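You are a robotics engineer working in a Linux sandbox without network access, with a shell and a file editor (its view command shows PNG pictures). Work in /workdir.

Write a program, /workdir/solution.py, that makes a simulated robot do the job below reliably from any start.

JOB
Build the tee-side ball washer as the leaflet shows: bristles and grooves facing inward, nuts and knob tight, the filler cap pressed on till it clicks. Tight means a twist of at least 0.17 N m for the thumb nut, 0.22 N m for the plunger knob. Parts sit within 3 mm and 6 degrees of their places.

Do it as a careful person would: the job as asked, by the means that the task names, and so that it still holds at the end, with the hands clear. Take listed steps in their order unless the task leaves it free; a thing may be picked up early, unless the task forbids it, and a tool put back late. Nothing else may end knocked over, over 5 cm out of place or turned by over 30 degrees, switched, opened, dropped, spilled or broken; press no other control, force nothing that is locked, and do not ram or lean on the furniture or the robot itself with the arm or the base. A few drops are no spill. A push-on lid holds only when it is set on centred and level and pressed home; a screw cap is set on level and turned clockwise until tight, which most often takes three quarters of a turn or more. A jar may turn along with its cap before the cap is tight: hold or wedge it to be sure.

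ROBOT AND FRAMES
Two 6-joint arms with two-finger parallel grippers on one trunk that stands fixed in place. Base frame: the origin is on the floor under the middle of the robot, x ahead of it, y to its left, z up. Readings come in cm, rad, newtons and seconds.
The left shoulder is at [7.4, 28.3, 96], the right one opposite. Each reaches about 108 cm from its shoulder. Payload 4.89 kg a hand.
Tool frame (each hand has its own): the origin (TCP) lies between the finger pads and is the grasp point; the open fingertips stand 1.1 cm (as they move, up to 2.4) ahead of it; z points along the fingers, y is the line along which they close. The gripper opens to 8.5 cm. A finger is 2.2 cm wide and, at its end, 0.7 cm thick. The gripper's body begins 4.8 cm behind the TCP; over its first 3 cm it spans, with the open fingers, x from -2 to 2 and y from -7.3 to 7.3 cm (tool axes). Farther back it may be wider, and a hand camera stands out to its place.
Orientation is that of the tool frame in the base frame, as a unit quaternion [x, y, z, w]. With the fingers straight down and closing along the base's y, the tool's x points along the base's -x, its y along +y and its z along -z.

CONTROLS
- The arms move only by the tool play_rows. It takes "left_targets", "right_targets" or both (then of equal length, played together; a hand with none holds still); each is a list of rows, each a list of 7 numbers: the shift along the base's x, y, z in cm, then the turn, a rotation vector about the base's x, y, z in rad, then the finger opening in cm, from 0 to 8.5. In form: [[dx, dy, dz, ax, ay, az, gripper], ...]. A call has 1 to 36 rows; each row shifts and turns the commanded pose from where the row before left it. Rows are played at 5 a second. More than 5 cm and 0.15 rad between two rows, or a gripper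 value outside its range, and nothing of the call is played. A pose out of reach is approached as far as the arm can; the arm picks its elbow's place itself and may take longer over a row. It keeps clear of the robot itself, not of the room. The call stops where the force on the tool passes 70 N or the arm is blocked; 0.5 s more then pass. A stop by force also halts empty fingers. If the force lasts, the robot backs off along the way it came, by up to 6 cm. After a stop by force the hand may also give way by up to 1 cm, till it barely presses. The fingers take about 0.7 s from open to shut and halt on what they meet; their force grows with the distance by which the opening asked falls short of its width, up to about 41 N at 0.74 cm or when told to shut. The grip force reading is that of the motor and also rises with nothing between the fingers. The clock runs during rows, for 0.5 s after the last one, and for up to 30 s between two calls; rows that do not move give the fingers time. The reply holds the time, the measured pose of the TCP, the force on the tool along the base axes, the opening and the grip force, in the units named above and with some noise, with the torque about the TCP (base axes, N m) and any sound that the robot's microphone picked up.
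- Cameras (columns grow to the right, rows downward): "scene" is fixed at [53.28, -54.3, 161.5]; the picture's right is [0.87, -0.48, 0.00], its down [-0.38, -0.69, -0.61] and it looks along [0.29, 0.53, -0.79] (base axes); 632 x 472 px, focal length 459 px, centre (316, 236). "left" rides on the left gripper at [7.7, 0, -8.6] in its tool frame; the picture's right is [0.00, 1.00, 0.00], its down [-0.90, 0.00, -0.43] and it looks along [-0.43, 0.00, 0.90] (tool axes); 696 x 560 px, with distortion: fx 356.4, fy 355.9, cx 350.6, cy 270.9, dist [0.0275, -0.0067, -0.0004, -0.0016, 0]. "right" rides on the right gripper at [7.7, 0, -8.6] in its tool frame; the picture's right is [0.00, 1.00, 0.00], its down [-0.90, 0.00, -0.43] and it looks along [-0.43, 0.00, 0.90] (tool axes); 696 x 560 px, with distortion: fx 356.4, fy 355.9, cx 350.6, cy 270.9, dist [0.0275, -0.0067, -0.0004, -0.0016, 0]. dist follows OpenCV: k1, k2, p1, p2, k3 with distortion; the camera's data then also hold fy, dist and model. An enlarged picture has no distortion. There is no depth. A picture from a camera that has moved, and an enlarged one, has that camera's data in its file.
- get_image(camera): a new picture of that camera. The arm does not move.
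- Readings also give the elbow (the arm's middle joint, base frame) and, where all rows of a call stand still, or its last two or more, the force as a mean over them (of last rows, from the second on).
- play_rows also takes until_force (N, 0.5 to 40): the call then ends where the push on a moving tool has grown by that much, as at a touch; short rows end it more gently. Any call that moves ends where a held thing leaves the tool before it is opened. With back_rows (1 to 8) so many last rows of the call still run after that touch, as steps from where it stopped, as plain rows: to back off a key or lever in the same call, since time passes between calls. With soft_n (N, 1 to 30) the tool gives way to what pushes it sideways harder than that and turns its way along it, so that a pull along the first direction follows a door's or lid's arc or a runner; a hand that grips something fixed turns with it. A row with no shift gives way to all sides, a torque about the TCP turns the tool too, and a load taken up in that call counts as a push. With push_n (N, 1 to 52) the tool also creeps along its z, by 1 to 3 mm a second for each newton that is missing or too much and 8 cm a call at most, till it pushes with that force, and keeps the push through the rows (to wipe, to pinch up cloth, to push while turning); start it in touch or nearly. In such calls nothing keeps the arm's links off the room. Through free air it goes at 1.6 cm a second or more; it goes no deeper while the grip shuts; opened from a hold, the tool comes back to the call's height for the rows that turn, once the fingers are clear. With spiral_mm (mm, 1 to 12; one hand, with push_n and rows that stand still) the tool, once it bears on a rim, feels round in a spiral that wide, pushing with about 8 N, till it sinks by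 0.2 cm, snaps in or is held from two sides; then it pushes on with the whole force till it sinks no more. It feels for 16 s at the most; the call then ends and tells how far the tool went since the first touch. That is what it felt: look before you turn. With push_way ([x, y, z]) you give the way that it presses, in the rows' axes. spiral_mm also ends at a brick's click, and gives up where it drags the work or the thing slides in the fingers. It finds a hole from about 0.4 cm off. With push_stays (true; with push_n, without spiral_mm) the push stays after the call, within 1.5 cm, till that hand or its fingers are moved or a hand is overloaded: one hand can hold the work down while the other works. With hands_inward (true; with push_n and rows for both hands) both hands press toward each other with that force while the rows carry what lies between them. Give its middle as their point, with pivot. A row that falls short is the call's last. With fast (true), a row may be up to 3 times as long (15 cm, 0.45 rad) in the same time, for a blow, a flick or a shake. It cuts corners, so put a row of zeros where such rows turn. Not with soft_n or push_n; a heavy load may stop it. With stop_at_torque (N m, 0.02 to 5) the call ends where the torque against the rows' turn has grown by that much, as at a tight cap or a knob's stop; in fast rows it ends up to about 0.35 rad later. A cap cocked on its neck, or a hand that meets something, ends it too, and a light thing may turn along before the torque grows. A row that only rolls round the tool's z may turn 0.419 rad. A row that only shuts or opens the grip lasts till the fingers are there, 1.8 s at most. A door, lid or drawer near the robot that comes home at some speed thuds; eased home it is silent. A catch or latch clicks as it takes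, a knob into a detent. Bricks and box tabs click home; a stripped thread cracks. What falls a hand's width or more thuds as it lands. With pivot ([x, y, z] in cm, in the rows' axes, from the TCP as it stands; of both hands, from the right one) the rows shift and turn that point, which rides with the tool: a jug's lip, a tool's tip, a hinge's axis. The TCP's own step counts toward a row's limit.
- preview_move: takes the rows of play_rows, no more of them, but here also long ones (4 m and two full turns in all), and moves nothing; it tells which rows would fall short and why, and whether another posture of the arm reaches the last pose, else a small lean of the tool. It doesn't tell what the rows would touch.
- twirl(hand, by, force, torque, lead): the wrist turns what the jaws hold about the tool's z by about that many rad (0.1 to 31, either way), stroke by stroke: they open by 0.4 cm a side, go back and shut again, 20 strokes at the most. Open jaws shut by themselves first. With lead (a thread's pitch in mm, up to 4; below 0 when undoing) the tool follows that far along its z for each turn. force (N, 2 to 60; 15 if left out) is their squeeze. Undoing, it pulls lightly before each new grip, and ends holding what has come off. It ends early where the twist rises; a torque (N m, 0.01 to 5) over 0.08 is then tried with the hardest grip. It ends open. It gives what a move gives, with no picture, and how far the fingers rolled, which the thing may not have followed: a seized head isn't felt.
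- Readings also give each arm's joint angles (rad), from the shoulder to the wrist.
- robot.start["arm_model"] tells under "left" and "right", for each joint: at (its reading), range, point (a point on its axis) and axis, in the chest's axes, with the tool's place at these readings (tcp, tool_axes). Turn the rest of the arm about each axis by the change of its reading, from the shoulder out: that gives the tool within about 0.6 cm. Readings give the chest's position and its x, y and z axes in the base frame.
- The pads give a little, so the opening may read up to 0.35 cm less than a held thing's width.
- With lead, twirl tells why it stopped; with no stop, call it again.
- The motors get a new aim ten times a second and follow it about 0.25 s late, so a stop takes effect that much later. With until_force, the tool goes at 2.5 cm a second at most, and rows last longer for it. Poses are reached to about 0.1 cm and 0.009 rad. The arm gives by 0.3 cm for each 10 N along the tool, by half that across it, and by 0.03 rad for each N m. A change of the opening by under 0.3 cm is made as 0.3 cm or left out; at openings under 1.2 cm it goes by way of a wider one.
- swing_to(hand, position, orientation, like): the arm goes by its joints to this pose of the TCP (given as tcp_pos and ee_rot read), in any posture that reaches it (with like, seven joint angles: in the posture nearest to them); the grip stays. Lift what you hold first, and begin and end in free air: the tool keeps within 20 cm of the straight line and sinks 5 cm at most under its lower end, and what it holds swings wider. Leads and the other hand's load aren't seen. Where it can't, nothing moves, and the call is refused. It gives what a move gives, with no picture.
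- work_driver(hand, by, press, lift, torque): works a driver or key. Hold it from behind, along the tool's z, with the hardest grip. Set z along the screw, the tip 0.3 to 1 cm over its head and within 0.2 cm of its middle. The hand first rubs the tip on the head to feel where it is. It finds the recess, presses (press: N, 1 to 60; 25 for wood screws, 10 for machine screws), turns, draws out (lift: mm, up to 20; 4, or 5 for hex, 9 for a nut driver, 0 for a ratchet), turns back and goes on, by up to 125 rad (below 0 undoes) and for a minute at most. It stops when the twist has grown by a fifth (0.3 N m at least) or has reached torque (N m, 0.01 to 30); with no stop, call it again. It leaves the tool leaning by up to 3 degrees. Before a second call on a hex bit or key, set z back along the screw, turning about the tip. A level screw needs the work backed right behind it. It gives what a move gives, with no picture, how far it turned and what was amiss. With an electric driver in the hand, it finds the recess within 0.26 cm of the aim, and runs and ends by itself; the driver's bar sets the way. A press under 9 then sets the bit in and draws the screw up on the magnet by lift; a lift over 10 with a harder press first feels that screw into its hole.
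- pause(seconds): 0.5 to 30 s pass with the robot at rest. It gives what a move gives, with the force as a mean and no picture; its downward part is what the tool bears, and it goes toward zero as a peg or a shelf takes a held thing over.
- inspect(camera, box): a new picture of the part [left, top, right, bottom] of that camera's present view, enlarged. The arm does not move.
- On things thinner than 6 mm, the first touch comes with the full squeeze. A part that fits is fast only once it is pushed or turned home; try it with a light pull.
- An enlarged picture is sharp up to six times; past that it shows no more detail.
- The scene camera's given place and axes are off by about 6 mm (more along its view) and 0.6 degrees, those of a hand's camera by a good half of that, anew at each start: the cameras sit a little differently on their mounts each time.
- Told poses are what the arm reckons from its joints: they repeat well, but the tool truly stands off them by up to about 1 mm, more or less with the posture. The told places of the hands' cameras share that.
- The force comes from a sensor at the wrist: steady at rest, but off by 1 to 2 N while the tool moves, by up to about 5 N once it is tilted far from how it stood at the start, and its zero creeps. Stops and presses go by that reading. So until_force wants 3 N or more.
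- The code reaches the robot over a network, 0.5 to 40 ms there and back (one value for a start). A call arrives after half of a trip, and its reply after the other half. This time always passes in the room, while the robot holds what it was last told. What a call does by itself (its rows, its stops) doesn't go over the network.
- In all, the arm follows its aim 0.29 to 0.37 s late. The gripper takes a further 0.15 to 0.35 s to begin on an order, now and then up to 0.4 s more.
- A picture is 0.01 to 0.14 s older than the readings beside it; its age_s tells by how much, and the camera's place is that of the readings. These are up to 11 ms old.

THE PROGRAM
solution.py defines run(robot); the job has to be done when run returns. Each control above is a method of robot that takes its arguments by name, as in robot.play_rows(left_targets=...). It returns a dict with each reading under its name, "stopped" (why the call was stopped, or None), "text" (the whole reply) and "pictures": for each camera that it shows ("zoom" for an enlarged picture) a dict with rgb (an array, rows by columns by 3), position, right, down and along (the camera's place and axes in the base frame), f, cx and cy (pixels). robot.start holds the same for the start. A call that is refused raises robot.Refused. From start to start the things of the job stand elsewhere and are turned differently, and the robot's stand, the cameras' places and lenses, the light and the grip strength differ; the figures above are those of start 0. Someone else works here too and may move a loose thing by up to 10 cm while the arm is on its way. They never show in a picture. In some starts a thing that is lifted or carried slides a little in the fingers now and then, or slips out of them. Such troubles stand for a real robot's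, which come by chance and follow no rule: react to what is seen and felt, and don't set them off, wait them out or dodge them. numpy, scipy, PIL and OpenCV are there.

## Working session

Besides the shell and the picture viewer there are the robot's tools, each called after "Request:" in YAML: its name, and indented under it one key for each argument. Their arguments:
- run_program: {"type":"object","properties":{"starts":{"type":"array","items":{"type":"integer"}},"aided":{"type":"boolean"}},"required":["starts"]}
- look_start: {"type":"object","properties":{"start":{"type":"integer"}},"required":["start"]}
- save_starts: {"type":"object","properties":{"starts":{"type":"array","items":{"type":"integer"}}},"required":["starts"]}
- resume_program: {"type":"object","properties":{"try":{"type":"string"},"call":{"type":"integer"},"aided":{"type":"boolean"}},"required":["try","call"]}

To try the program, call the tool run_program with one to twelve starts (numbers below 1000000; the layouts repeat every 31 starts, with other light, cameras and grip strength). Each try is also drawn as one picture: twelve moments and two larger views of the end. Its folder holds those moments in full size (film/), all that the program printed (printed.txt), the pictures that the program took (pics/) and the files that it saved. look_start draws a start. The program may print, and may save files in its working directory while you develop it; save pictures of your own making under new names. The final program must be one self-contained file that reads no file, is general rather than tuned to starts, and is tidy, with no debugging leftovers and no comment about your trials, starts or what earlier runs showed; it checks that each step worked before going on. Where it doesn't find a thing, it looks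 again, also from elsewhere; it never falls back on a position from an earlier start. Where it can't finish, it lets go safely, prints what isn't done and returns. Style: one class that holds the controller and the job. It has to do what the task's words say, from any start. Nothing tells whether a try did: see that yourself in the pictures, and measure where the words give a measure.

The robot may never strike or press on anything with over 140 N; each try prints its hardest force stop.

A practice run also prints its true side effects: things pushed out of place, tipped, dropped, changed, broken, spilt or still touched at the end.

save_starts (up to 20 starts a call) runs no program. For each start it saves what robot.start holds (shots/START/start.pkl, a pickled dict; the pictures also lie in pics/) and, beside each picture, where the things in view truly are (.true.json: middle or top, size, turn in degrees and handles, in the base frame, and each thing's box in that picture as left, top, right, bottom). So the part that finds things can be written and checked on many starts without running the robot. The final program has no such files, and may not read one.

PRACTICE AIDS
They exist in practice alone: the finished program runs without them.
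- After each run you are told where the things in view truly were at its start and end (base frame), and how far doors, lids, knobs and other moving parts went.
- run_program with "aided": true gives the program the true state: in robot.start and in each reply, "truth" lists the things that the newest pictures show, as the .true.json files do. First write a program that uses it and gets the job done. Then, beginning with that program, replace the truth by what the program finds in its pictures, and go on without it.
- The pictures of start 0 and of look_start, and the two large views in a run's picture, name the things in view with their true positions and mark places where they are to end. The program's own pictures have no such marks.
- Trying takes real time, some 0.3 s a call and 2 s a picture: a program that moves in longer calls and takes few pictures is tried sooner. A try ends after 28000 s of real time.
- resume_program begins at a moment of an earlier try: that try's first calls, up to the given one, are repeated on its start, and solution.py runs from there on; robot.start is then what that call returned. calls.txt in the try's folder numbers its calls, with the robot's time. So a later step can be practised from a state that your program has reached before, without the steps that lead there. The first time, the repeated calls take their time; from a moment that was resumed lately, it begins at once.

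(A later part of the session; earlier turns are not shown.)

```bash
cd /workdir && cat src/m_core.py
```

```text
class Washer:
    """The controller and the job."""

    def __init__(self, robot):
        self.robot = robot
        self.reading = robot.start
        chest = pose(robot.start['chest position'], np.array(robot.start['chest axes'], float).T)
        self.hands = []
        for name, side in (('left', 1), ('right', -1)):
            lens = robot.start['pictures'][name]
            self.hands.append(Record(
                name=name, side=side, base=apply(chest, robot.start['arm_model'][name]['point'][0]),
                wall=NEAREST_WALL, opening=WIDE, held=None, mount=Record(error=np.eye(4), bench=None), f=lens['f'],
                centre=np.array([lens['cx'], lens['cy']]), size=np.array(np.shape(lens['rgb'])[1::-1])))
        self.left, self.right = self.hands
        self.things = []                        # each with a kind, a pose and a state
        self.tub = self.block = None
        self.bench = Record(top=np.ones(CELLS, bool), cloud=np.zeros((0, 3)))
        self.lost = []                          # things that are to be sought near where they were last
        self.misses = []                        # places where a close look found nothing
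        self.failed = []                        # tool poses of grasps that went wrong
        self.surveys = self.clicks = 0
        self.covered = False

    # ------------------------------------------------------------ moving

    def read(self, hand, what):
        return np.array(self.reading[f'{hand.name}_{what}'], float)

    def tool(self, hand):
        return pose(self.read(hand, 'tcp_pos'), Rotation.from_quat(self.read(hand, 'ee_rot')).as_matrix())

    def rows(self, hand, poses):
        poses = [self.tool(hand), *poses]
        return [[*map(float, b[:3, 3] - a[:3, 3]), *map(float, turn_between(a, b)), float(hand.opening)]
                for a, b in zip(poses, poses[1:])]

    def send(self, rows, **options):
        """Plays the rows of one or both hands; tells why they stopped, or None."""
        count = max(map(len, rows.values()))
        rows = {f'{name}_targets': r + [[0] * 6 + r[-1][6:]] * (count - len(r)) for name, r in rows.items()}
        for first in range(0, count, 36):
            self.reading = self.robot.play_rows(**{k: r[first:first + 36] for k, r in rows.items()}, **options)
            self.clicks += any(sound in str(self.reading.get('heard')) for sound in ('snap', 'click'))
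            if self.reading['stopped']:
                return self.reading['stopped']
        return None

    def play(self, hand, poses, opening=None, **options):
        if opening is not None:
            hand.opening = float(np.clip(opening, 0, WIDE))
        return self.send({hand.name: self.rows(hand, poses or [self.tool(hand)])}, **options)

    def move(self, hand, poses, opening=None, **options):
        """Plays a move that has to run to its end."""
        stopped = self.play(hand, poses, opening, **options)
        if stopped:
            raise RuntimeError(stopped)

    def cloud(self, without=()):
        """Points on everything that stands on the bench."""
        return np.concatenate([self.bench.cloud] + [apply(thing.pose, MODELS[thing.kind].cloud)
                                                    for thing in self.others(*without)])

    def others(self, *without):
        return [thing for thing in self.things if thing.state != 'held' and not any(thing is w for w in without)]

    def room(self, hand, T, boxes, cloud):
        """The room that the hand and its load have at a pose."""
        room = min(clearance(hand, T, boxes, cloud))
        if hand.held:
            room = min(room, load_clearance(hand.held.kind, T @ hand.held.in_hand, cloud))
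        return room

    def route(self, hand, goal, opening):
        """Poses that lead to a goal over everything that stands in the way."""
        start, cloud = self.tool(hand), self.cloud()
        boxes = gripper_boxes(hand.held.hold.width) if hand.held else gripper_boxes(opening, hand.opening)

        def room(T):
            return self.room(hand, T, boxes, cloud)

        def way_out(T):
            """The nearest pose behind T, along the tool, from which the hand can rise."""
            least = min(1.0, room(T) - 0.15)
            behind = (shifted(T, -back * T[:3, 2]) for back in range(0, 14, 2))
            return next((B for B in behind if all(room(shifted(B, Z * h)) >= least for h in range(1, 19, 2))), T)

        def free(T, ample):
            wanted = min([ample] + [there - 0.15 + 0.25 * np.linalg.norm(T[:2, 3] - at) for at, there in ends])
            return reaches(hand, T, -0.7) and room(T) >= wanted

        out, into = way_out(start), way_out(goal)
        ends = [(T[:2, 3], room(T)) for T in (start, out, into, goal)]
        for ample in (2.2, 1.0, 0.3):
            for height in [0, *np.arange(min(out[2, 3], into[2, 3]) + 3, 124, 3.0)]:
                raised = [drawn_in(hand, shifted(T, Z * (height - T[2, 3]))) for T in (out, into) if T[2, 3] < height]
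                corners = [start, out, *raised, into, goal]
                legs = list(zip(corners, corners[1:]))
                if all(free(T, ample) for a, b in legs for T in glide(hand, a, b, 2.0, 0.12)[:-1]):
                    return [T for a, b in legs for T in glide(hand, a, b)]
        raise RuntimeError(f'the {hand.name} hand has no free way')

    def free_fingers(self, hand, opening):
        """Raises a hand till its fingers have room to go to an opening."""
        T, boxes, cloud = self.tool(hand), gripper_boxes(hand.opening, opening), self.cloud()
        if abs(opening - hand.opening) > 0.2:
            rise = next((r for r in range(12) if clearance(hand, shifted(T, Z * r), boxes, cloud)[0] > 0.7), 0)
            if rise:
                self.move(hand, line(T, shifted(T, Z * rise), 1.5))

    def travel(self, hand, goal, opening=None):
        """Takes a hand to a pose, once the other one is out of its way."""
        other = self.right if hand is self.left else self.left
        if self.tool(other)[1, 3] * other.side < 44 or self.tool(other)[0, 3] > 56:
            self.park(other)
        self.go(hand, goal, opening)

    def go(self, hand, goal, opening=None):
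        opening = hand.opening if opening is None or hand.held else opening
        self.free_fingers(hand, opening)
        self.move(hand, self.route(hand, goal, opening) + [goal], opening)
        if np.linalg.norm(self.tool(hand)[:3, 3] - goal[:3, 3]) > 1.0:
            raise RuntimeError(f'the {hand.name} hand fell short')

    def park(self, hand):
        roll = np.clip(roll_of(hand, self.tool(hand)), -2.0, 2.0)
        self.go(hand, rolled(hand, np.array([46.0, 47.0 * hand.side, 108.0]), -Z, roll))

    # ------------------------------------------------------------ looking

    def look(self, hand, at=None, radius=None):
        """A picture without distortion: of the whole view, or enlarged around a place."""
        T, half = self.tool(hand), hand.size / 2
        middle = half
        if at is not None:
            q = apply(inverse(T @ CAMERA), at)
            half = half * np.clip(hand.f * radius * np.linalg.norm(q) / max(q[2], 1) ** 2 / half[1], 1 / 6, 1)
            middle = np.clip(q[:2] / max(q[2], 1) * hand.f + hand.centre, half, hand.size - half)
        box = [int(round(v)) for v in (*(middle - half), *(middle + half))]
        view = make_view(self.robot.inspect(camera=hand.name, box=box)['pictures']['zoom'], hand.mount)
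        fingers = gripper_boxes(float(self.read(hand, 'opening'))).corners[5:]
        view.hidden = [([convex(corners) for corners in fingers], T, 0.06)]
        if hand.held:
            view.hidden.append((MODELS[hand.held.kind].solids, T @ hand.held.in_hand, 0.06))
        return view

    def viewpoint(self, hand, at, distance, unlike=(), roll=None, slant=0.0, without=()):
        """A tool pose from which the camera sees a place, from another side than the given eyes."""
        now, cloud, boxes = self.tool(hand), self.cloud(), gripper_boxes(WIDE)
        wish, keen = (roll_of(hand, now), 0.8) if roll is None else (roll, 5.0)
        outward = unit((at - hand.base) * (1, 1, 0))
        options = []
        for lean in np.radians((0, 16, 32, 46, 58, -16)):
            z = unit(outward * np.sin(lean) - Z * np.cos(lean) + slant * np.cross(Z, outward))
            for turn in (np.clip(wish, -2.8, 2.8), *np.linspace(-2.8, 2.8, 9)):
                R = rolled(hand, at - z * 10, z, turn)[:3, :3]
                for aside in (0, -0.38, 0.38):
                    ray = R @ unit(np.array([-0.25, aside, 1]))
                    for far in (1, 1.35, 1.8):
                        T = pose(at - ray * distance * far - R @ CAMERA[:3, 3], R)
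                        alike = sum(max(0, 36 - angle(ray, at - eye)) / 4 for eye in unlike)
                        options.append(((angle(ray, -Z) / 25) ** 2 + keen * abs(turn - wish) + alike + 4 * (far - 1)
                                        + abs(lean) + np.linalg.norm(T[:3, 3] - now[:3, 3]) / 40, T))
        bodies = [(MODELS[o.kind].solids, o.pose, 0.8) for o in self.others(*without) if o.state != 'loose']
        usable = []
        for _, T in sorted(options, key=lambda option: option[0]):
            if reaches(hand, T, 1.0) and T[2, 3] > BENCH + 8 and self.room(hand, T, boxes, cloud) > 2.2:
                if not screened(at[None] + Z, (T @ CAMERA)[:3, 3], bodies)[0]:
                    return T
                usable.append(T)
        if not usable:
            raise RuntimeError(f'the {hand.name} camera cannot get near enough')
        return usable[0]

    def close_views(self, hand, at, radius, count=2, without=()):
        views = []
        for _ in range(count):
            eyes = [view.told[:3, 3] for view in views]
            self.travel(hand, self.viewpoint(hand, at, 17 + 0.7 * radius, eyes, without=without), WIDE)
            views.append(self.look(hand, at, radius))
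        return views

    def wide_views(self):
        """Four pictures of the whole bench; each further survey takes them from elsewhere."""
        x, slant, shift = ((69, 0.05, 0), (66, 0.12, -6), (73, 0.0, 3))[self.surveys % 3]
        self.surveys += 1
        views = []
        for places in ((44, -16), (15, -45)):
            rows = {}
            for hand, y in zip(self.hands, places):
                goal = frame((x, y + shift, 121), (slant, 0, -1), Y)
                opening = hand.opening if hand.held else WIDE
                self.free_fingers(hand, opening)
                way, hand.opening = self.route(hand, goal, opening), opening
                rows[hand.name] = self.rows(hand, way + [goal])
            self.send(rows)
            views += [self.look(hand) for hand in self.hands]
        for k, hand in enumerate(self.hands):
            hand.mount.bench = np.mean([bench_colour(view) for view in views[k::2]], 0)
        return views

    def add(self, kind, T, state):
        self.things.append(Record(kind=kind, pose=T, state=state, seat=None, doubted=False))
        return self.things[-1]

    def forget(self, thing):
        self.things = [other for other in self.things if other is not thing]

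    def lose(self, thing):
        self.forget(thing)
        self.lost.append(thing)

    def standing(self, views, kind, others=(), least=0.4):
        """The pose of the tub or the brush block, which stand level on the bench; None if it isn't seen."""
        shape, starts = MODELS[kind], []
        turns = [level(0, 0, 0, degrees) for degrees in range(0, 360 // len(PARTS[kind].twins), 5)]
        for _, T in sightings(views, kind, self.bench.top, others)[:2]:
            starts += silhouette_search(views, kind, apply(T, shape.middle), 4.0, turns, [BENCH + shape.middle[2]],
                                        others)
        chosen = []
        for _, T in sorted(starts, key=lambda start: -start[0]):
            if len(chosen) < 4 and all(apart(kind, T, other) > 18 or np.linalg.norm(T[:3, 3] - other[:3, 3]) > 3
                                       for other in chosen):
                chosen.append(T)
        results = [fit(views, kind, T @ pose(turn=twin), ON_BENCH, (1.0, 0.8, 0.6, 0.4, 0.3, 0.2), others)
                   for T in chosen for twin in PARTS[kind].twins]
        best = max(results, key=lambda result: result.evidence, default=None)
        return best.pose if best and best.found > least else None

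    @staticmethod
    def carry(stand, riders, T):
        for thing in riders:
            thing.pose = T @ inverse(stand.pose) @ thing.pose
        stand.pose = T

    def set_tub(self, T):
        self.carry(self.tub, [thing for thing in self.things if thing.state == 'fitted'], T)

    def calibrate(self, hand):
        """Finds how the hand's camera truly sits, from views of the tub all round."""
        at, views = apply(self.tub.pose, (0, 0, FLANGE + 0.5)), []
        for distance, roll, slant in ((21, -2.4, 0), (30, -1.2, 0.5), (21, 0, -0.5), (30, 1.2, 0.5), (21, 2.4, 0)):
            eyes = [view.told[:3, 3] for view in views[-1:]]
            self.travel(hand, self.viewpoint(hand, at, distance, eyes, roll, slant * hand.side, [self.tub]), WIDE)
            views.append(self.look(hand, at, 9.5))
        start, results = self.standing(views, 'tub', self.others(self.tub), 0), []
        for twin in () if start is None else PARTS['tub'].twins:
            hand.mount.error, before = hand.mount.error.copy(), hand.mount.error
            results.append(fit(views, 'tub', start @ pose(turn=twin), ON_BENCH,
                               (1.0, 0.7, 0.5, 0.35, 0.25, 0.15, 0.1, 0.07, 0.05, 0.04, 0.04),
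                               self.others(self.tub), mount=hand.mount))
            results[-1].error, hand.mount.error = hand.mount.error, before
        best = max(results, key=lambda result: result.found, default=None)
        if best is None or best.found < 0.6:
            raise RuntimeError('the tub does not show clearly')
        hand.mount.error = best.error
        self.set_tub(best.pose)
        return best

    def see_bench(self, views):
        self.bench = surroundings(views, self.others())
        self.left.wall = self.bench.wall

    def take_stock(self, views):
        """Finds the loose parts in the wide views."""
        self.things = [thing for thing in self.things if thing.state != 'loose']
        self.see_bench(views)
        area = morph(self.bench.top, cv2.MORPH_ERODE, 1.0)
        for kind in ('cover', 'gasket', 'paddle', 'strip', 'rail', 'knob', 'bumper', 'cap', 'nut'):
            wanted = self.missing(kind)
            if wanted <= 0:
                continue
            ranked, others = [], self.others()
            for score, T in sightings(views, kind, area, others)[:wanted + 2]:
                result = recognise(views, kind, T, 0.8, others, ('flat',))
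                at = apply(T, MODELS[kind].middle)
                score -= 0.2 * sum(k == kind and np.linalg.norm((at - p)[:2]) < 1.5 for k, p in self.misses)
                ranked.append((score + 0.5 * result.overlap, result.pose) if result else (score, T))
            for score, T in sorted(ranked, key=lambda item: -item[0])[:wanted]:
                if score > 0.25:
                    self.add(kind, T, 'loose')

    def nearer_hand(self, at):
        return min(self.hands, key=lambda hand: np.linalg.norm((at - hand.base)[:2]) - 6 * (hand is self.right))

    def locate(self, thing):
        """Measures a loose thing from near by; tells whether it is there."""
        shape, others = MODELS[thing.kind], self.others(thing)
        at = apply(thing.pose, shape.middle)
        if thing.state == 'astray':
            homes = [stand.pose @ T for stand, places in ((self.block, RACKED), (self.tub, STEPS))
                     for kind, T in places if kind == thing.kind]
            views = self.close_views(self.nearer_hand(at), at, 1.2 * shape.radius + 3, 3, [thing])
            result = recognise(views, thing.kind, thing.pose, 1.5 + 0.2 * shape.radius, others,
                               ('flat', 'leaning', 'tumbled'),
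                               [T for T in homes if np.linalg.norm((T[:3, 3] - at)[:2]) < 3])
        else:
            views = self.close_views(self.nearer_hand(at), at, shape.radius + 2.5, 2, [thing])
            result = recognise(views, thing.kind, thing.pose, 1.6, others, ('flat', 'leaning'), [thing.pose])
        if result:
            thing.pose = settled(thing.kind, result.pose)
        return result

    def hunt(self, kind, place):
        """Seeks a thing that may lie anyhow, and on anything, around a place; None if it isn't there."""
        at, others = np.r_[place[:2], BENCH + 4], self.others()
        views = self.close_views(self.nearer_hand(at), at, 22, 3)
        seats = [seat for k, seat in STEPS if k == kind and not any(thing.seat is seat for thing in others)]
        points = [apply(self.tub.pose @ seat, MODELS[kind].middle) for seat in seats
                  if np.median([colour_share(view, kind, self.tub.pose @ seat, others) for view in views]) > 0.6]
        for point in (glimpses(views, kind, at, morph(self.bench.top, cv2.MORPH_DILATE, 8.0), others)[:2] + points):
            thing = self.add(kind, pose(point - MODELS[kind].middle), 'astray')
            if self.locate(thing):
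                for seat in seats:
                    off = inverse(self.tub.pose @ seat) @ thing.pose
                    if np.hypot(*off[:2, 3]) < 0.4 and any(angle(T[:3, 2], Z) < 6 and T[0, 0] > 0.9
                                                           for T in forms(kind, off)):
                        thing.state, thing.seat = 'fitted', seat
                return thing
            self.forget(thing)
        return None

    def missing(self, kind):
        """How many things of a kind are not accounted for."""
        return sum(k == kind for k, _ in STEPS) - sum(thing.kind == kind for thing in self.things)

    def find(self, kind):
        """A thing of this kind that is still to be fitted, with its pose measured."""
        for places in ((), [self.tub.pose[:3, 3]], [self.block.pose[:3, 3]], ()):
            for thing in [t for state in ('astray', 'racked', 'loose') for t in self.things
                          if t.kind == kind and t.state == state]:
                if thing.state == 'racked' or self.locate(thing):
                    return thing
                self.misses.append((kind, apply(thing.pose, MODELS[kind].middle)))
                self.forget(thing)
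                places = [self.misses[-1][1], *places]
            for place in places:
                thing = self.hunt(kind, place)
                if thing:
                    return thing
            self.take_stock(self.wide_views())
        raise RuntimeError(f'the {PARTS[kind].name} is not to be seen')

    def get_bearings(self):
        """Finds the tub and the brush block, sets the cameras right and finds the other parts."""
        for _ in range(3):
            views = self.wide_views()
            tub = self.standing(views, 'tub')
            rack = None if tub is None else self.standing(views, 'rack', [Record(kind='tub', pose=tub)])
            if rack is not None:
                break
        else:
            raise RuntimeError('the tub or the brush block is not to be seen')
        self.things = []
        self.tub = self.add('tub', tub, 'standing')
        self.block = block = self.add('rack', rack, 'standing')
        self.see_bench(views)
        for hand in self.hands[::-1]:
            self.calibrate(hand)
        at = apply(rack, (0, 0, 9))
        close = self.close_views(self.nearer_hand(at), at, 14, without=[block])
        rack = fit(close, 'rack', rack, ON_BENCH, (0.8, 0.6, 0.4, 0.3, 0.2, 0.12), [self.tub]).pose
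        block.kind, block.pose = 'block', rack
        for kind, T in RACKED:
            self.add(kind, rack @ T, 'racked')
        self.take_stock(views)
```

```bash
cd /workdir && cat src/n_job.py
```

```text
    # ------------------------------------------------------------ taking and setting down

    def grip_holds(self, hand):
        return -0.6 < self.read(hand, 'opening') - hand.held.hold.width < 0.3

    def take(self, thing, pick):
        """Looks once more from just above a thing, grips it and lifts it."""
        hand, shape, name = pick.hand, MODELS[thing.kind], PARTS[thing.kind].name
        top = apply(thing.pose, shape.corners)[:, 2].max()
        back = np.clip(top - pick.tool[2, 3] + 3.5, 3.5, 6.0)
        self.failed.append(pick.tool)
        self.travel(hand, shifted(pick.tool, -back * pick.tool[:3, 2]), pick.opening)
        view = self.look(hand, apply(thing.pose, shape.middle), shape.radius + 1.0)
        seen = fit([view], thing.kind, thing.pose, (0.15, 0.15, 0.02, 0.015, 0.015, 0.04), FINE, self.others(thing))
        if seen.found < 0.55:
            raise RuntimeError(f'the {name} is not where it was')
        goal, thing.pose = seen.pose @ inverse(thing.pose) @ pick.tool, seen.pose
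        near = shifted(goal, -1.0 * goal[:3, 2])
        self.move(hand, line(self.tool(hand), near, 0.5) + line(near, goal, 0.35) + [goal], until_force=7)
        self.aim(hand, goal)
        self.move(hand, [], 0)
        thing.in_hand = thing.as_taken = gripped(thing.kind, inverse(self.tool(hand)) @ thing.pose, pick.hold)
        thing.hold, thing.state, hand.held = pick.hold, 'held', thing
        if not self.grip_holds(hand):
            self.let_go(hand, 'loose', pick.opening - pick.hold.width)
            raise RuntimeError(f'the fingers have no good hold of the {name}')
        self.move(hand, line(self.tool(hand), shifted(self.tool(hand), Z * pick.rise), 1.0))
        self.failed.pop()

    def aim(self, hand, goal, point=(0, 0, 0), within=0.055):
        """Brings a point of the tool frame to its place as closely as the arm can."""
        for _ in range(3):
            T = self.tool(hand)
            off = apply(goal, point) - apply(T, point)
            if np.linalg.norm(turn_between(T, goal)) > 0.012:
                self.move(hand, line(T, goal) + [goal])
            elif abs(off).max() > within:
                self.move(hand, [shifted(T, off)] * 2)
            else:
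                break

    def measure_load(self, hand):
        """Finds how the held thing sits between the pads, where it may have slid down or tipped."""
        thing, T = hand.held, self.tool(hand)
        shape, start = MODELS[thing.kind], T @ thing.as_taken
        view = self.look(hand, apply(start, shape.middle), shape.radius + 1.2)
        view.hidden.pop()
        pivot, firm = apply(start, thing.hold.at), (0.15, 0.1, 0.01, 0.005, 0.004 * shape.radius, 0.015)
        guesses = [(start, firm, FINE), (T @ thing.in_hand, firm, FINE)]
        for slide in np.arange(0, min(3.1, 0.5 + 0.5 * shape.radius), 0.3):
            for tip in (0, -0.2, 0.2):
                guesses.append((shifted(turned(start, T[:3, 1] * tip, pivot), -Z * slide),
                                (0.2, 0.1, 0.15, 0.005, 0.1 if tip or shape.radius < 5 else 0.03, 0.015),
                                (0.6, 0.4) + FINE if tip else FINE))
        results = [fit([view], thing.kind, *guess, self.others(), T[:3, :3], pivot) for guess in guesses]
        most = max(result.count for result in results)

        def merit(result):
            aside = np.linalg.norm((apply(result.pose, shape.middle) - apply(start, shape.middle))[:2])
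            tipped_by = np.linalg.norm(turn_between(start, result.pose))
            return (result.found * min(1, result.count / (0.6 * most + 0.1)) - 3 * result.gap
                    - 0.5 * min(aside, 0.4) - 0.5 * min(tipped_by, 0.1) + 0.08 * (result is results[0]))

        best = max(results, key=merit)
        if best.found < 0.45 or not self.grip_holds(hand):
            raise RuntimeError(f'the {PARTS[thing.kind].name} does not sit well in the hand')
        thing.in_hand = inverse(T) @ best.pose

    def let_go(self, hand, state, margin, back=3.0):
        """Opens the fingers a little and draws them off the thing."""
        thing, T = hand.held, self.tool(hand)
        thing.pose, thing.state, hand.held = T @ thing.in_hand, state, None
        self.play(hand, [], thing.hold.width + margin)
        self.move(hand, line(self.tool(hand), shifted(self.tool(hand), -back * T[:3, 2]), 1.0))

    def free_spots(self, thing, keep_free=None):
        """Clear places on the bench within easy reach, each with a cost, the best first."""
        radius, taken = np.hypot(*np.sort(MODELS[thing.kind].half)[1:]), np.zeros(CELLS, bool)
        taken[tuple(place_cell(self.cloud([thing])).T)] = True
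        if keep_free is not None:
            taken |= keep_free
        room, inside = (CELL * cv2.distanceTransform(mask.astype(np.uint8), cv2.DIST_L2, 5)
                        for mask in (~taken, self.bench.top))
        cells = np.argwhere((room > radius + 1.2) & (inside > radius + 3))
        cells = cells[(cells % 8 == 0).all(1)]
        places, where = cell_place(cells), tuple(cells.T)
        cost = 0.4 * (radius + 5 - room[where]).clip(0) + 0.3 * (radius + 7 - inside[where]).clip(0)
        cost += 0.3 * (radius + 17 - np.linalg.norm(places - self.tub.pose[:2, 3], axis=1)).clip(0)
        cost += 0.06 * np.linalg.norm(places - thing.pose[:2, 3], axis=1)
        far = [np.linalg.norm(self.tub.pose[:2, 3] - hand.base[:2]) for hand in self.hands]
        workers = [hand for hand, distance in zip(self.hands, far) if distance <= max(81, min(far))]
        cost += np.min([np.linalg.norm(places - hand.base[:2], axis=1) - 85 for hand in workers], 0).clip(0)
        spots = []
        for k in np.argsort(cost):
            if len(spots) < 40 and all(np.linalg.norm(places[k] - place) > 4 for place, _ in spots):
                spots.append((places[k], cost[k]))
        return spots

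    def set_down(self, hand, keep_free=None):
        """Sets the held thing down on a clear place, upright if the grip allows it."""
        thing = hand.held
        thing.pose = self.tool(hand) @ thing.in_hand
        way = parking(hand, thing.kind, thing.in_hand, thing.hold, thing.pose, self.free_spots(thing, keep_free),
                      self.cloud())
        if way is None:
            raise RuntimeError(f'there is no place to set the {PARTS[thing.kind].name} down')
        goal = shifted(way.rest, Z * way.lift) @ inverse(thing.in_hand)
        self.travel(hand, shifted(goal, Z * 3.0))
        with suppress(RuntimeError):
            self.measure_load(hand)
        height = apply(self.tool(hand) @ thing.in_hand, MODELS[thing.kind].corners)[:, 2].min() - BENCH
        self.sink(hand, min(3.0, height), 3, 0.15)
        self.let_go(hand, 'loose', 1.2, 4.0)
        thing.pose = way.rest

    def bring_near(self, thing, keep_free=None):
        """Moves a thing to where it is easier to take, and turns it nearer to upright."""
        spots, rest = self.free_spots(thing, keep_free), self.cloud([thing])
        pick = picks(self.hands, thing, self.cloud(), rest, self.failed, lambda hand, in_hand, grasp, budget:
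                     parking(hand, thing.kind, in_hand, grasp.hold, thing.pose, spots, rest, budget))
        if pick is None:
            return self.drag(thing)
        self.take(thing, pick)
        self.measure_load(pick.hand)
        self.set_down(pick.hand, keep_free)

    def drag(self, thing):
        """Draws a thing that no grip can get at into the open."""
        plan = dragging(self.hands, thing, self.cloud([thing]), morph(self.bench.top, cv2.MORPH_ERODE, 14.0))
        if plan is None or thing.state == 'racked':
            raise RuntimeError(f'neither hand can take the {PARTS[thing.kind].name}')
        hand, back = plan.hand, -4 * plan.tool[:3, 2]
        self.travel(hand, shifted(plan.tool, back), 0)
        self.move(hand, line(self.tool(hand), shifted(plan.tool, Z * 0.6), 0.5), until_force=7)
        self.sink(hand, 0.9, 4)
        start = self.tool(hand)
        self.play(hand, line(start, shifted(start, plan.way), 0.4), push_n=7, push_way=[0, 0, -1])
        thing.pose, thing.state = shifted(thing.pose, (self.tool(hand) - start)[:3, 3] * (1, 1, 0)), 'astray'
        self.move(hand, line(self.tool(hand), shifted(self.tool(hand), back + Z), 1.0))

    # ------------------------------------------------------------ the tub

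    def best_stand(self):
        """The best place for the tub within the arms' reach, and the loose things in its way."""
        here, best = self.tub.pose[:2, 3], None
        loose = [thing for thing in self.things if thing.state in ('loose', 'astray')]
        fixed = tuple(place_cell(self.cloud([self.tub, *loose])).T)
        cells = [tuple(place_cell(apply(thing.pose, MODELS[thing.kind].cloud)).T) for thing in loose]
        top = morph(self.bench.top, cv2.MORPH_ERODE, 3.0)
        for place in [here, *(np.array((x, y)) for x in np.arange(66, 88, 1.5) for y in np.arange(-12, 28, 1.5))]:
            far = [max(0.0, np.linalg.norm(place - hand.base[:2]) - 80) for hand in self.hands]
            cost = 3 * far[0] + min(1.5 * far[1], 7.0)
            if place is not here:
                cost += 2.5 + 0.08 * np.linalg.norm(place - here)
            if (far[0] > 1 and place is not here) or (best and cost > best.cost):
                continue
            in_way = []
            if place is not here:
                swept = footprint(self.tub.pose, place, 1.5)
                if swept[fixed].any() or (swept & ~top).any():
                    continue
                swept = footprint(self.tub.pose, place, 3.5)
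                in_way = [thing for thing, where in zip(loose, cells) if swept[where].any()]
                cost += 1.5 * len(in_way) + swept[fixed].any()
            if best is None or cost < best.cost:
                best = Record(place=place, in_way=in_way, cost=cost)
        return best

    def draw_tub(self, place):
        """Pinches a wall of the tub and slides it over the bench."""
        hand, T, way = self.left, self.tub.pose, np.r_[place - self.tub.pose[:2, 3], 0]
        cloud, options = self.cloud([self.tub]), []
        for side in (1, -1):
            for lean in (0, -10, 10, -20, 20, -28, 28):
                for facing in (1, -1):
                    z = pose(turn=Y * np.radians(lean))[:3, :3] @ -Z
                    G = T @ frame(np.array([0, side * 3.93, FLANGE - 0.8]) - 0.3 * z, z, facing * Y)
                    poses = [G, shifted(G, way), shifted(G, -5 * G[:3, 2])]
                    if all(reaches(hand, P, 0.3) and clearance(hand, P, gripper_boxes(4.6), cloud)[0] > 1 for P in poses):
                        options.append((abs(lean) / 5 - side * T[:3, 1] @ unit(way) + abs(roll_of(hand, G)) / 4, G))
        if not options:
            raise RuntimeError('the tub is out of reach')
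        G = min(options, key=lambda option: option[0])[1]
        self.travel(hand, shifted(G, -7 * G[:3, 2]), 4.6)
        self.examine(hand)
        G = self.tub.pose @ inverse(T) @ G
        self.move(hand, line(self.tool(hand), G, 0.5), until_force=8)
        self.move(hand, [], 0)
        stopped = self.play(hand, line(self.tool(hand), shifted(self.tool(hand), way), 0.5), until_force=25)
        self.set_tub(shifted(self.tub.pose, (self.tool(hand)[:3, 3] - G[:3, 3]) * (1, 1, 0)))
        self.play(hand, [], 4.6)
        self.move(hand, line(self.tool(hand), shifted(self.tool(hand), -6 * G[:3, 2]), 1.0))
        self.calibrate(hand)
        if stopped:
            raise RuntimeError('the tub did not slide freely')

    def fitted(self, kind):
        return next((thing for thing in self.things if thing.kind == kind and thing.state == 'fitted'), None)

    def examine(self, hand):
        """A picture of the washer's top; its place is brought up to date from the tub or, later, the cover."""
        view = self.look(hand, apply(self.tub.pose, Z * FLANGE), 10.0)
        lead = self.fitted('cover') if self.covered else self.tub
        seen = fit([view], lead.kind, lead.pose, (0.3, 0.3, 0.04, 0.002, 0.002, 0.03), (0.4,) + FINE,
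                   self.others(lead))
        if seen.found < 0.55:
            raise RuntimeError('the tub is not where it was')
        T = seen.pose @ inverse(lead.pose) @ self.tub.pose
        top = apply(T, Z * (FLANGE + 2 * self.covered))
        self.set_tub(level(top[0], top[1], BENCH, yaw_of(T)))
        return view

    def bring_tub_near(self):
        for _ in range(8):
            stand = self.best_stand()
            if np.linalg.norm(stand.place - self.tub.pose[:2, 3]) < 1.0:
                return
            if stand.in_way:
                thing = stand.in_way[0]
                if self.locate(thing):
                    self.bring_near(thing, footprint(self.tub.pose, stand.place, 6.0))
                else:
                    self.forget(thing)
                    self.take_stock(self.wide_views())
            else:
                self.draw_tub(stand.place)

    # ------------------------------------------------------------ fitting

    def fetch(self, kind, seat):
        """Takes a part in a grip with which it can be put on its seat; tells with which hand."""
        for _ in range(6):
            thing = self.find(kind)
            if thing.state == 'fitted':
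                raise RuntimeError(f'the {PARTS[kind].name} is on a seat already')
            rest = self.cloud([thing])
            pick = picks(self.hands, thing, self.cloud(), rest, self.failed, lambda hand, in_hand, grasp, budget:
                         None if PARTS[kind].round and grasp.aside else
                         placing(hand, kind, in_hand, grasp.hold, self.tub.pose @ seat, rest, budget))
            if pick:
                self.take(thing, pick)
                return pick.hand
            self.bring_near(thing)
        raise RuntimeError(f'no grip is found for the {PARTS[kind].name}')

    def seated(self, view, thing):
        """The pose of a part that is down on its seat, where it has some play; None if it doesn't show."""
        seen = fit([view], thing.kind, self.tub.pose @ thing.seat, (0.1, 0.1, 1e-3, 1e-4, 1e-4, 0.05), FINE,
                   self.others(thing))
        return seen.pose if seen.found > 0.6 else None

    def seat_in(self, view, kind, seat):
        """Where a seat truly is, given the play of the part that carries it."""
        T, base = self.tub.pose @ seat, self.fitted(PARTS[kind].base)
        seen = None if base is None else self.seated(view, base)
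        if seen is not None:
            carried = seen @ inverse(base.seat) @ seat
            T = shifted(T, (carried - T)[:3, 3].clip(-0.2, 0.2) * (1, 1, 0))
        return T

    def line_up(self, hand, seat):
        """Brings the held part over its seat; tells its pose when seated and the height at which to let go."""
        thing, part = hand.held, PARTS[hand.held.kind]
        rise = part.entry - seat[2, 3]

        def plan(T):
            way = placing(hand, thing.kind, thing.in_hand, thing.hold, T, self.cloud())
            if way is None:
                raise RuntimeError(f'the {part.name} cannot be put in as it is held')
            return way

        self.measure_load(hand)
        hover = shifted(plan(self.tub.pose @ seat).seat, Z * (rise + 2.5)) @ inverse(thing.in_hand)
        aside = apply(thing.in_hand, MODELS[thing.kind].corners)[:, 0].max() * (part.lean < 50)
        top = max(0.0, self.height() - part.entry - 1.0)
        self.travel(hand, drawn_in(hand, shifted(hover, Z * top - aside * unit(hover[:3, 0] * (1, 1, 0)))))
        self.measure_load(hand)
        way = plan(self.seat_in(self.examine(hand), thing.kind, seat))
        thing.seat = seat
        self.go(hand, shifted(way.seat, Z * (rise + 2.2)) @ inverse(thing.in_hand))
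        return way

    def height(self):
        """The height of the washer as it stands."""
        return max(apply(thing.pose, MODELS[thing.kind].corners)[:, 2].max() for thing in self.things
                   if thing.state == 'fitted' or thing is self.tub) - BENCH

    def lower(self, hand, to, force, step=0.1):
        """Moves a hand to a pose below it unless it meets a force; tells whether it did."""
        stopped = self.play(hand, line(self.tool(hand), to, step), until_force=force)
        if hand.held and not self.grip_holds(hand):
            raise RuntimeError(f'the {PARTS[hand.held.kind].name} has left the hand')
        return bool(stopped)

    def sink(self, hand, depth, force, step=0.1):
        return self.lower(hand, shifted(self.tool(hand), -Z * depth), force, step)

    def slip_on(self, hand, way, tries):
        """Lowers the held part into its slot or on to its stud, trying around the aim; tells whether it went."""
        thing, part = hand.held, PARTS[hand.held.kind]
        rim = shifted(way.seat, Z * (part.entry - thing.seat[2, 3])) @ inverse(thing.in_hand)
        foot = apply(thing.in_hand, 2 * MODELS[thing.kind].middle * (way.seat[2, 2] < 0))
        early = self.lower(hand, shifted(rim, Z * 0.5), 5, 0.3)
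        above = (self.tool(hand) - rim)[2, 3] + 0.7 if early else 0.5
        offsets = sorted(((x, y) for x in range(-3, 4) for y in range(-3, 4)), key=lambda p: np.hypot(*p))
        for offset in offsets[:tries]:
            self.move(hand, [shifted(self.tool(hand), Z * (above - (self.tool(hand) - rim)[2, 3]))])
            self.aim(hand, shifted(rim, way.seat[:3, :2] @ offset * 0.1 + Z * above), foot)
            if not self.sink(hand, above + part.bite, 5):
                return True
            above = max(above, (self.tool(hand) - rim)[2, 3] + 0.55)
        self.move(hand, line(self.tool(hand), shifted(self.tool(hand), Z * 2.5), 1.0))
        return False

    def put_on(self, kind, seat):
        """Fetches a part, unless a hand has it already, and lets it down on its seat."""
        hand = next((hand for hand in self.hands if hand.held), None) or self.fetch(kind, seat)
        thing = hand.held
        for tries in (9, 21):
            way = self.line_up(hand, seat)
            if self.slip_on(hand, way, tries):
                break
            thing.seat = None
        else:
            raise RuntimeError(f'the {PARTS[kind].name} does not go on')
        depth = (self.tool(hand) - shifted(way.seat, Z * way.height) @ inverse(thing.in_hand))[2, 3]
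        self.sink(hand, depth, *((10, 0.5) if depth > 3 else (5, 0.15)))
        self.let_go(hand, 'fitted', 0.7)
        thing.pose, thing.doubted = self.tub.pose @ seat, False
        return thing

    # ------------------------------------------------------------ driving home

    def stand_over(self, at, opening):
        """Takes a hand to a little above a place on the washer, fingers down; tells which hand."""
        cloud, boxes = self.cloud(), gripper_boxes(opening)
        for hand in sorted(self.hands, key=lambda hand: np.linalg.norm(self.tool(hand)[:3, 3] - at)):
            roll = np.clip(roll_of(hand, self.tool(hand)), -2.8, 2.8)
            for rise in np.arange(4.5, 12):
                T = rolled(hand, at + Z * rise, -Z, roll)
                if reaches(hand, T) and min(clearance(hand, T, boxes, cloud)) > 1.2:
                    self.travel(hand, T, opening)
                    return hand
        raise RuntimeError('the washer is out of reach')

    def gauge(self, hand, thing):
        """Measures a part that was put on; tells how far its highest side stands above its seat."""
        part, shape = PARTS[thing.kind], MODELS[thing.kind]
        view = self.examine(hand)
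        seat = self.seat_in(view, thing.kind, thing.seat)
        others = self.others(thing)
        spread = (0.04, 0.04, 0.5, *[0.002 if part.round or part.lean > 50 else 0.03] * 2, 0.05)
        best = None
        for height in np.arange(0, part.entry - thing.seat[2, 3] + 0.2, 0.4):
            seen = fit([view], thing.kind, shifted(seat, Z * height), spread, FINE, others)
            if best is None or seen.evidence > best.evidence:
                best = seen
            if best.found > 0.85:
                break
        if best.found < 0.55 or (best.found < 0.9 and colour_share(view, thing.kind, best.pose, others) < 0.08):
            if thing.doubted:
                self.lose(thing)
            thing.doubted = True
            raise RuntimeError(f'the {part.name} is not on its seat')
        height = max(((best.pose - seat) @ (x, y, 0, 1))[2] for x, y in part.presses)
        down = self.seated(view, thing) if height < 0.25 else None
        thing.pose = best.pose if down is None else down
        return height

    def top_of(self, thing):
        return apply(thing.pose, Z * 2 * MODELS[thing.kind].middle[2])

    def press(self, thing, force):
        """Presses on the highest side of a part with the shut fingers."""
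        points = [apply(thing.pose, (x, y, 0)) for x, y in PARTS[thing.kind].presses]
        at, own = max(points, key=lambda point: point[2]), apply(thing.pose, MODELS[thing.kind].cloud)
        at[2] = own[np.linalg.norm((own - at)[:, :2], axis=1) < 0.8, 2].max()
        hand = self.stand_over(at, 0)
        start, cloud, boxes = self.tool(hand), self.cloud([thing]), gripper_boxes(0)
        poses = [rolled(hand, at + Z * (fingertip(0) + 0.6), -Z, roll) for roll in np.linspace(-2.8, 2.8, 15)]
        goal = max(poses, key=lambda T: clearance(hand, shifted(T, -Z), boxes, cloud, 0.8)[0]
                   - 0.02 * abs(roll_of(hand, T) - roll_of(hand, start)))
        self.go(hand, shifted(goal, Z * (start - goal)[2, 3]))
        self.move(hand, line(self.tool(hand), goal, 0.5), until_force=8)
        self.aim(hand, goal)
        self.sink(hand, thing.pose[2, 3] - BENCH - thing.seat[2, 3] + 1.0 + 0.04 * force, force)
        self.move(hand, line(self.tool(hand), shifted(self.tool(hand), Z * 3), 1.0))

    def press_home(self, thing):
        """Sees to it that a part is down on its seat; the cap has to click."""
        cap, clicks = thing.kind == 'cap', self.clicks
        for tried, force in enumerate((28, 40, 40, None) if cap else (10, 20, 20, None)):
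            height = self.gauge(self.stand_over(self.top_of(thing), 5.0), thing)
            if height < (0.3 if tried else 0.22) and (not cap or self.clicks > clicks or force is None):
                return
            if force:
                self.press(thing, force)
        thing.state = 'astray'
        raise RuntimeError(f'the {PARTS[thing.kind].name} does not go home')

    def screw_down(self, thing):
        """Turns a nut or the knob down its thread till it is tight."""
        part, hold = PARTS[thing.kind], PARTS[thing.kind].grips[0]
        hand, tight = self.stand_over(self.top_of(thing), hold.width + 1.4), False
        for _ in range(8):
            height = self.gauge(hand, thing)
            if tight and height < 0.2:
                return
            at = apply(thing.pose, hold.at) + Z * (fingertip(hold.width) - hold.depth + 0.15)
            goal = rolled(hand, at, -Z, roll_of(hand, self.tool(hand)))
            self.move(hand, line(self.tool(hand), goal, 0.4) + [goal], until_force=7)
            self.aim(hand, goal)
            self.reading = self.robot.twirl(hand=hand.name, by=15.0, force=15, torque=part.torque,
                                            lead=10 * part.pitch)
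            tight = 'torque asked' in str(self.reading['stopped'])
            self.move(hand, line(self.tool(hand), shifted(self.tool(hand), Z * 2.0), 1.0), hold.width + 1.4)
        raise RuntimeError(f'the {part.name} does not come tight')

    def fit_part(self, kind, seat):
        thing = next((thing for thing in self.things if thing.state == 'fitted' and thing.seat is seat), None)
        thing = thing or self.put_on(kind, seat)
        if PARTS[kind].pitch:
            self.screw_down(thing)
        else:
            self.press_home(thing)
        self.covered |= kind == 'cover'
```

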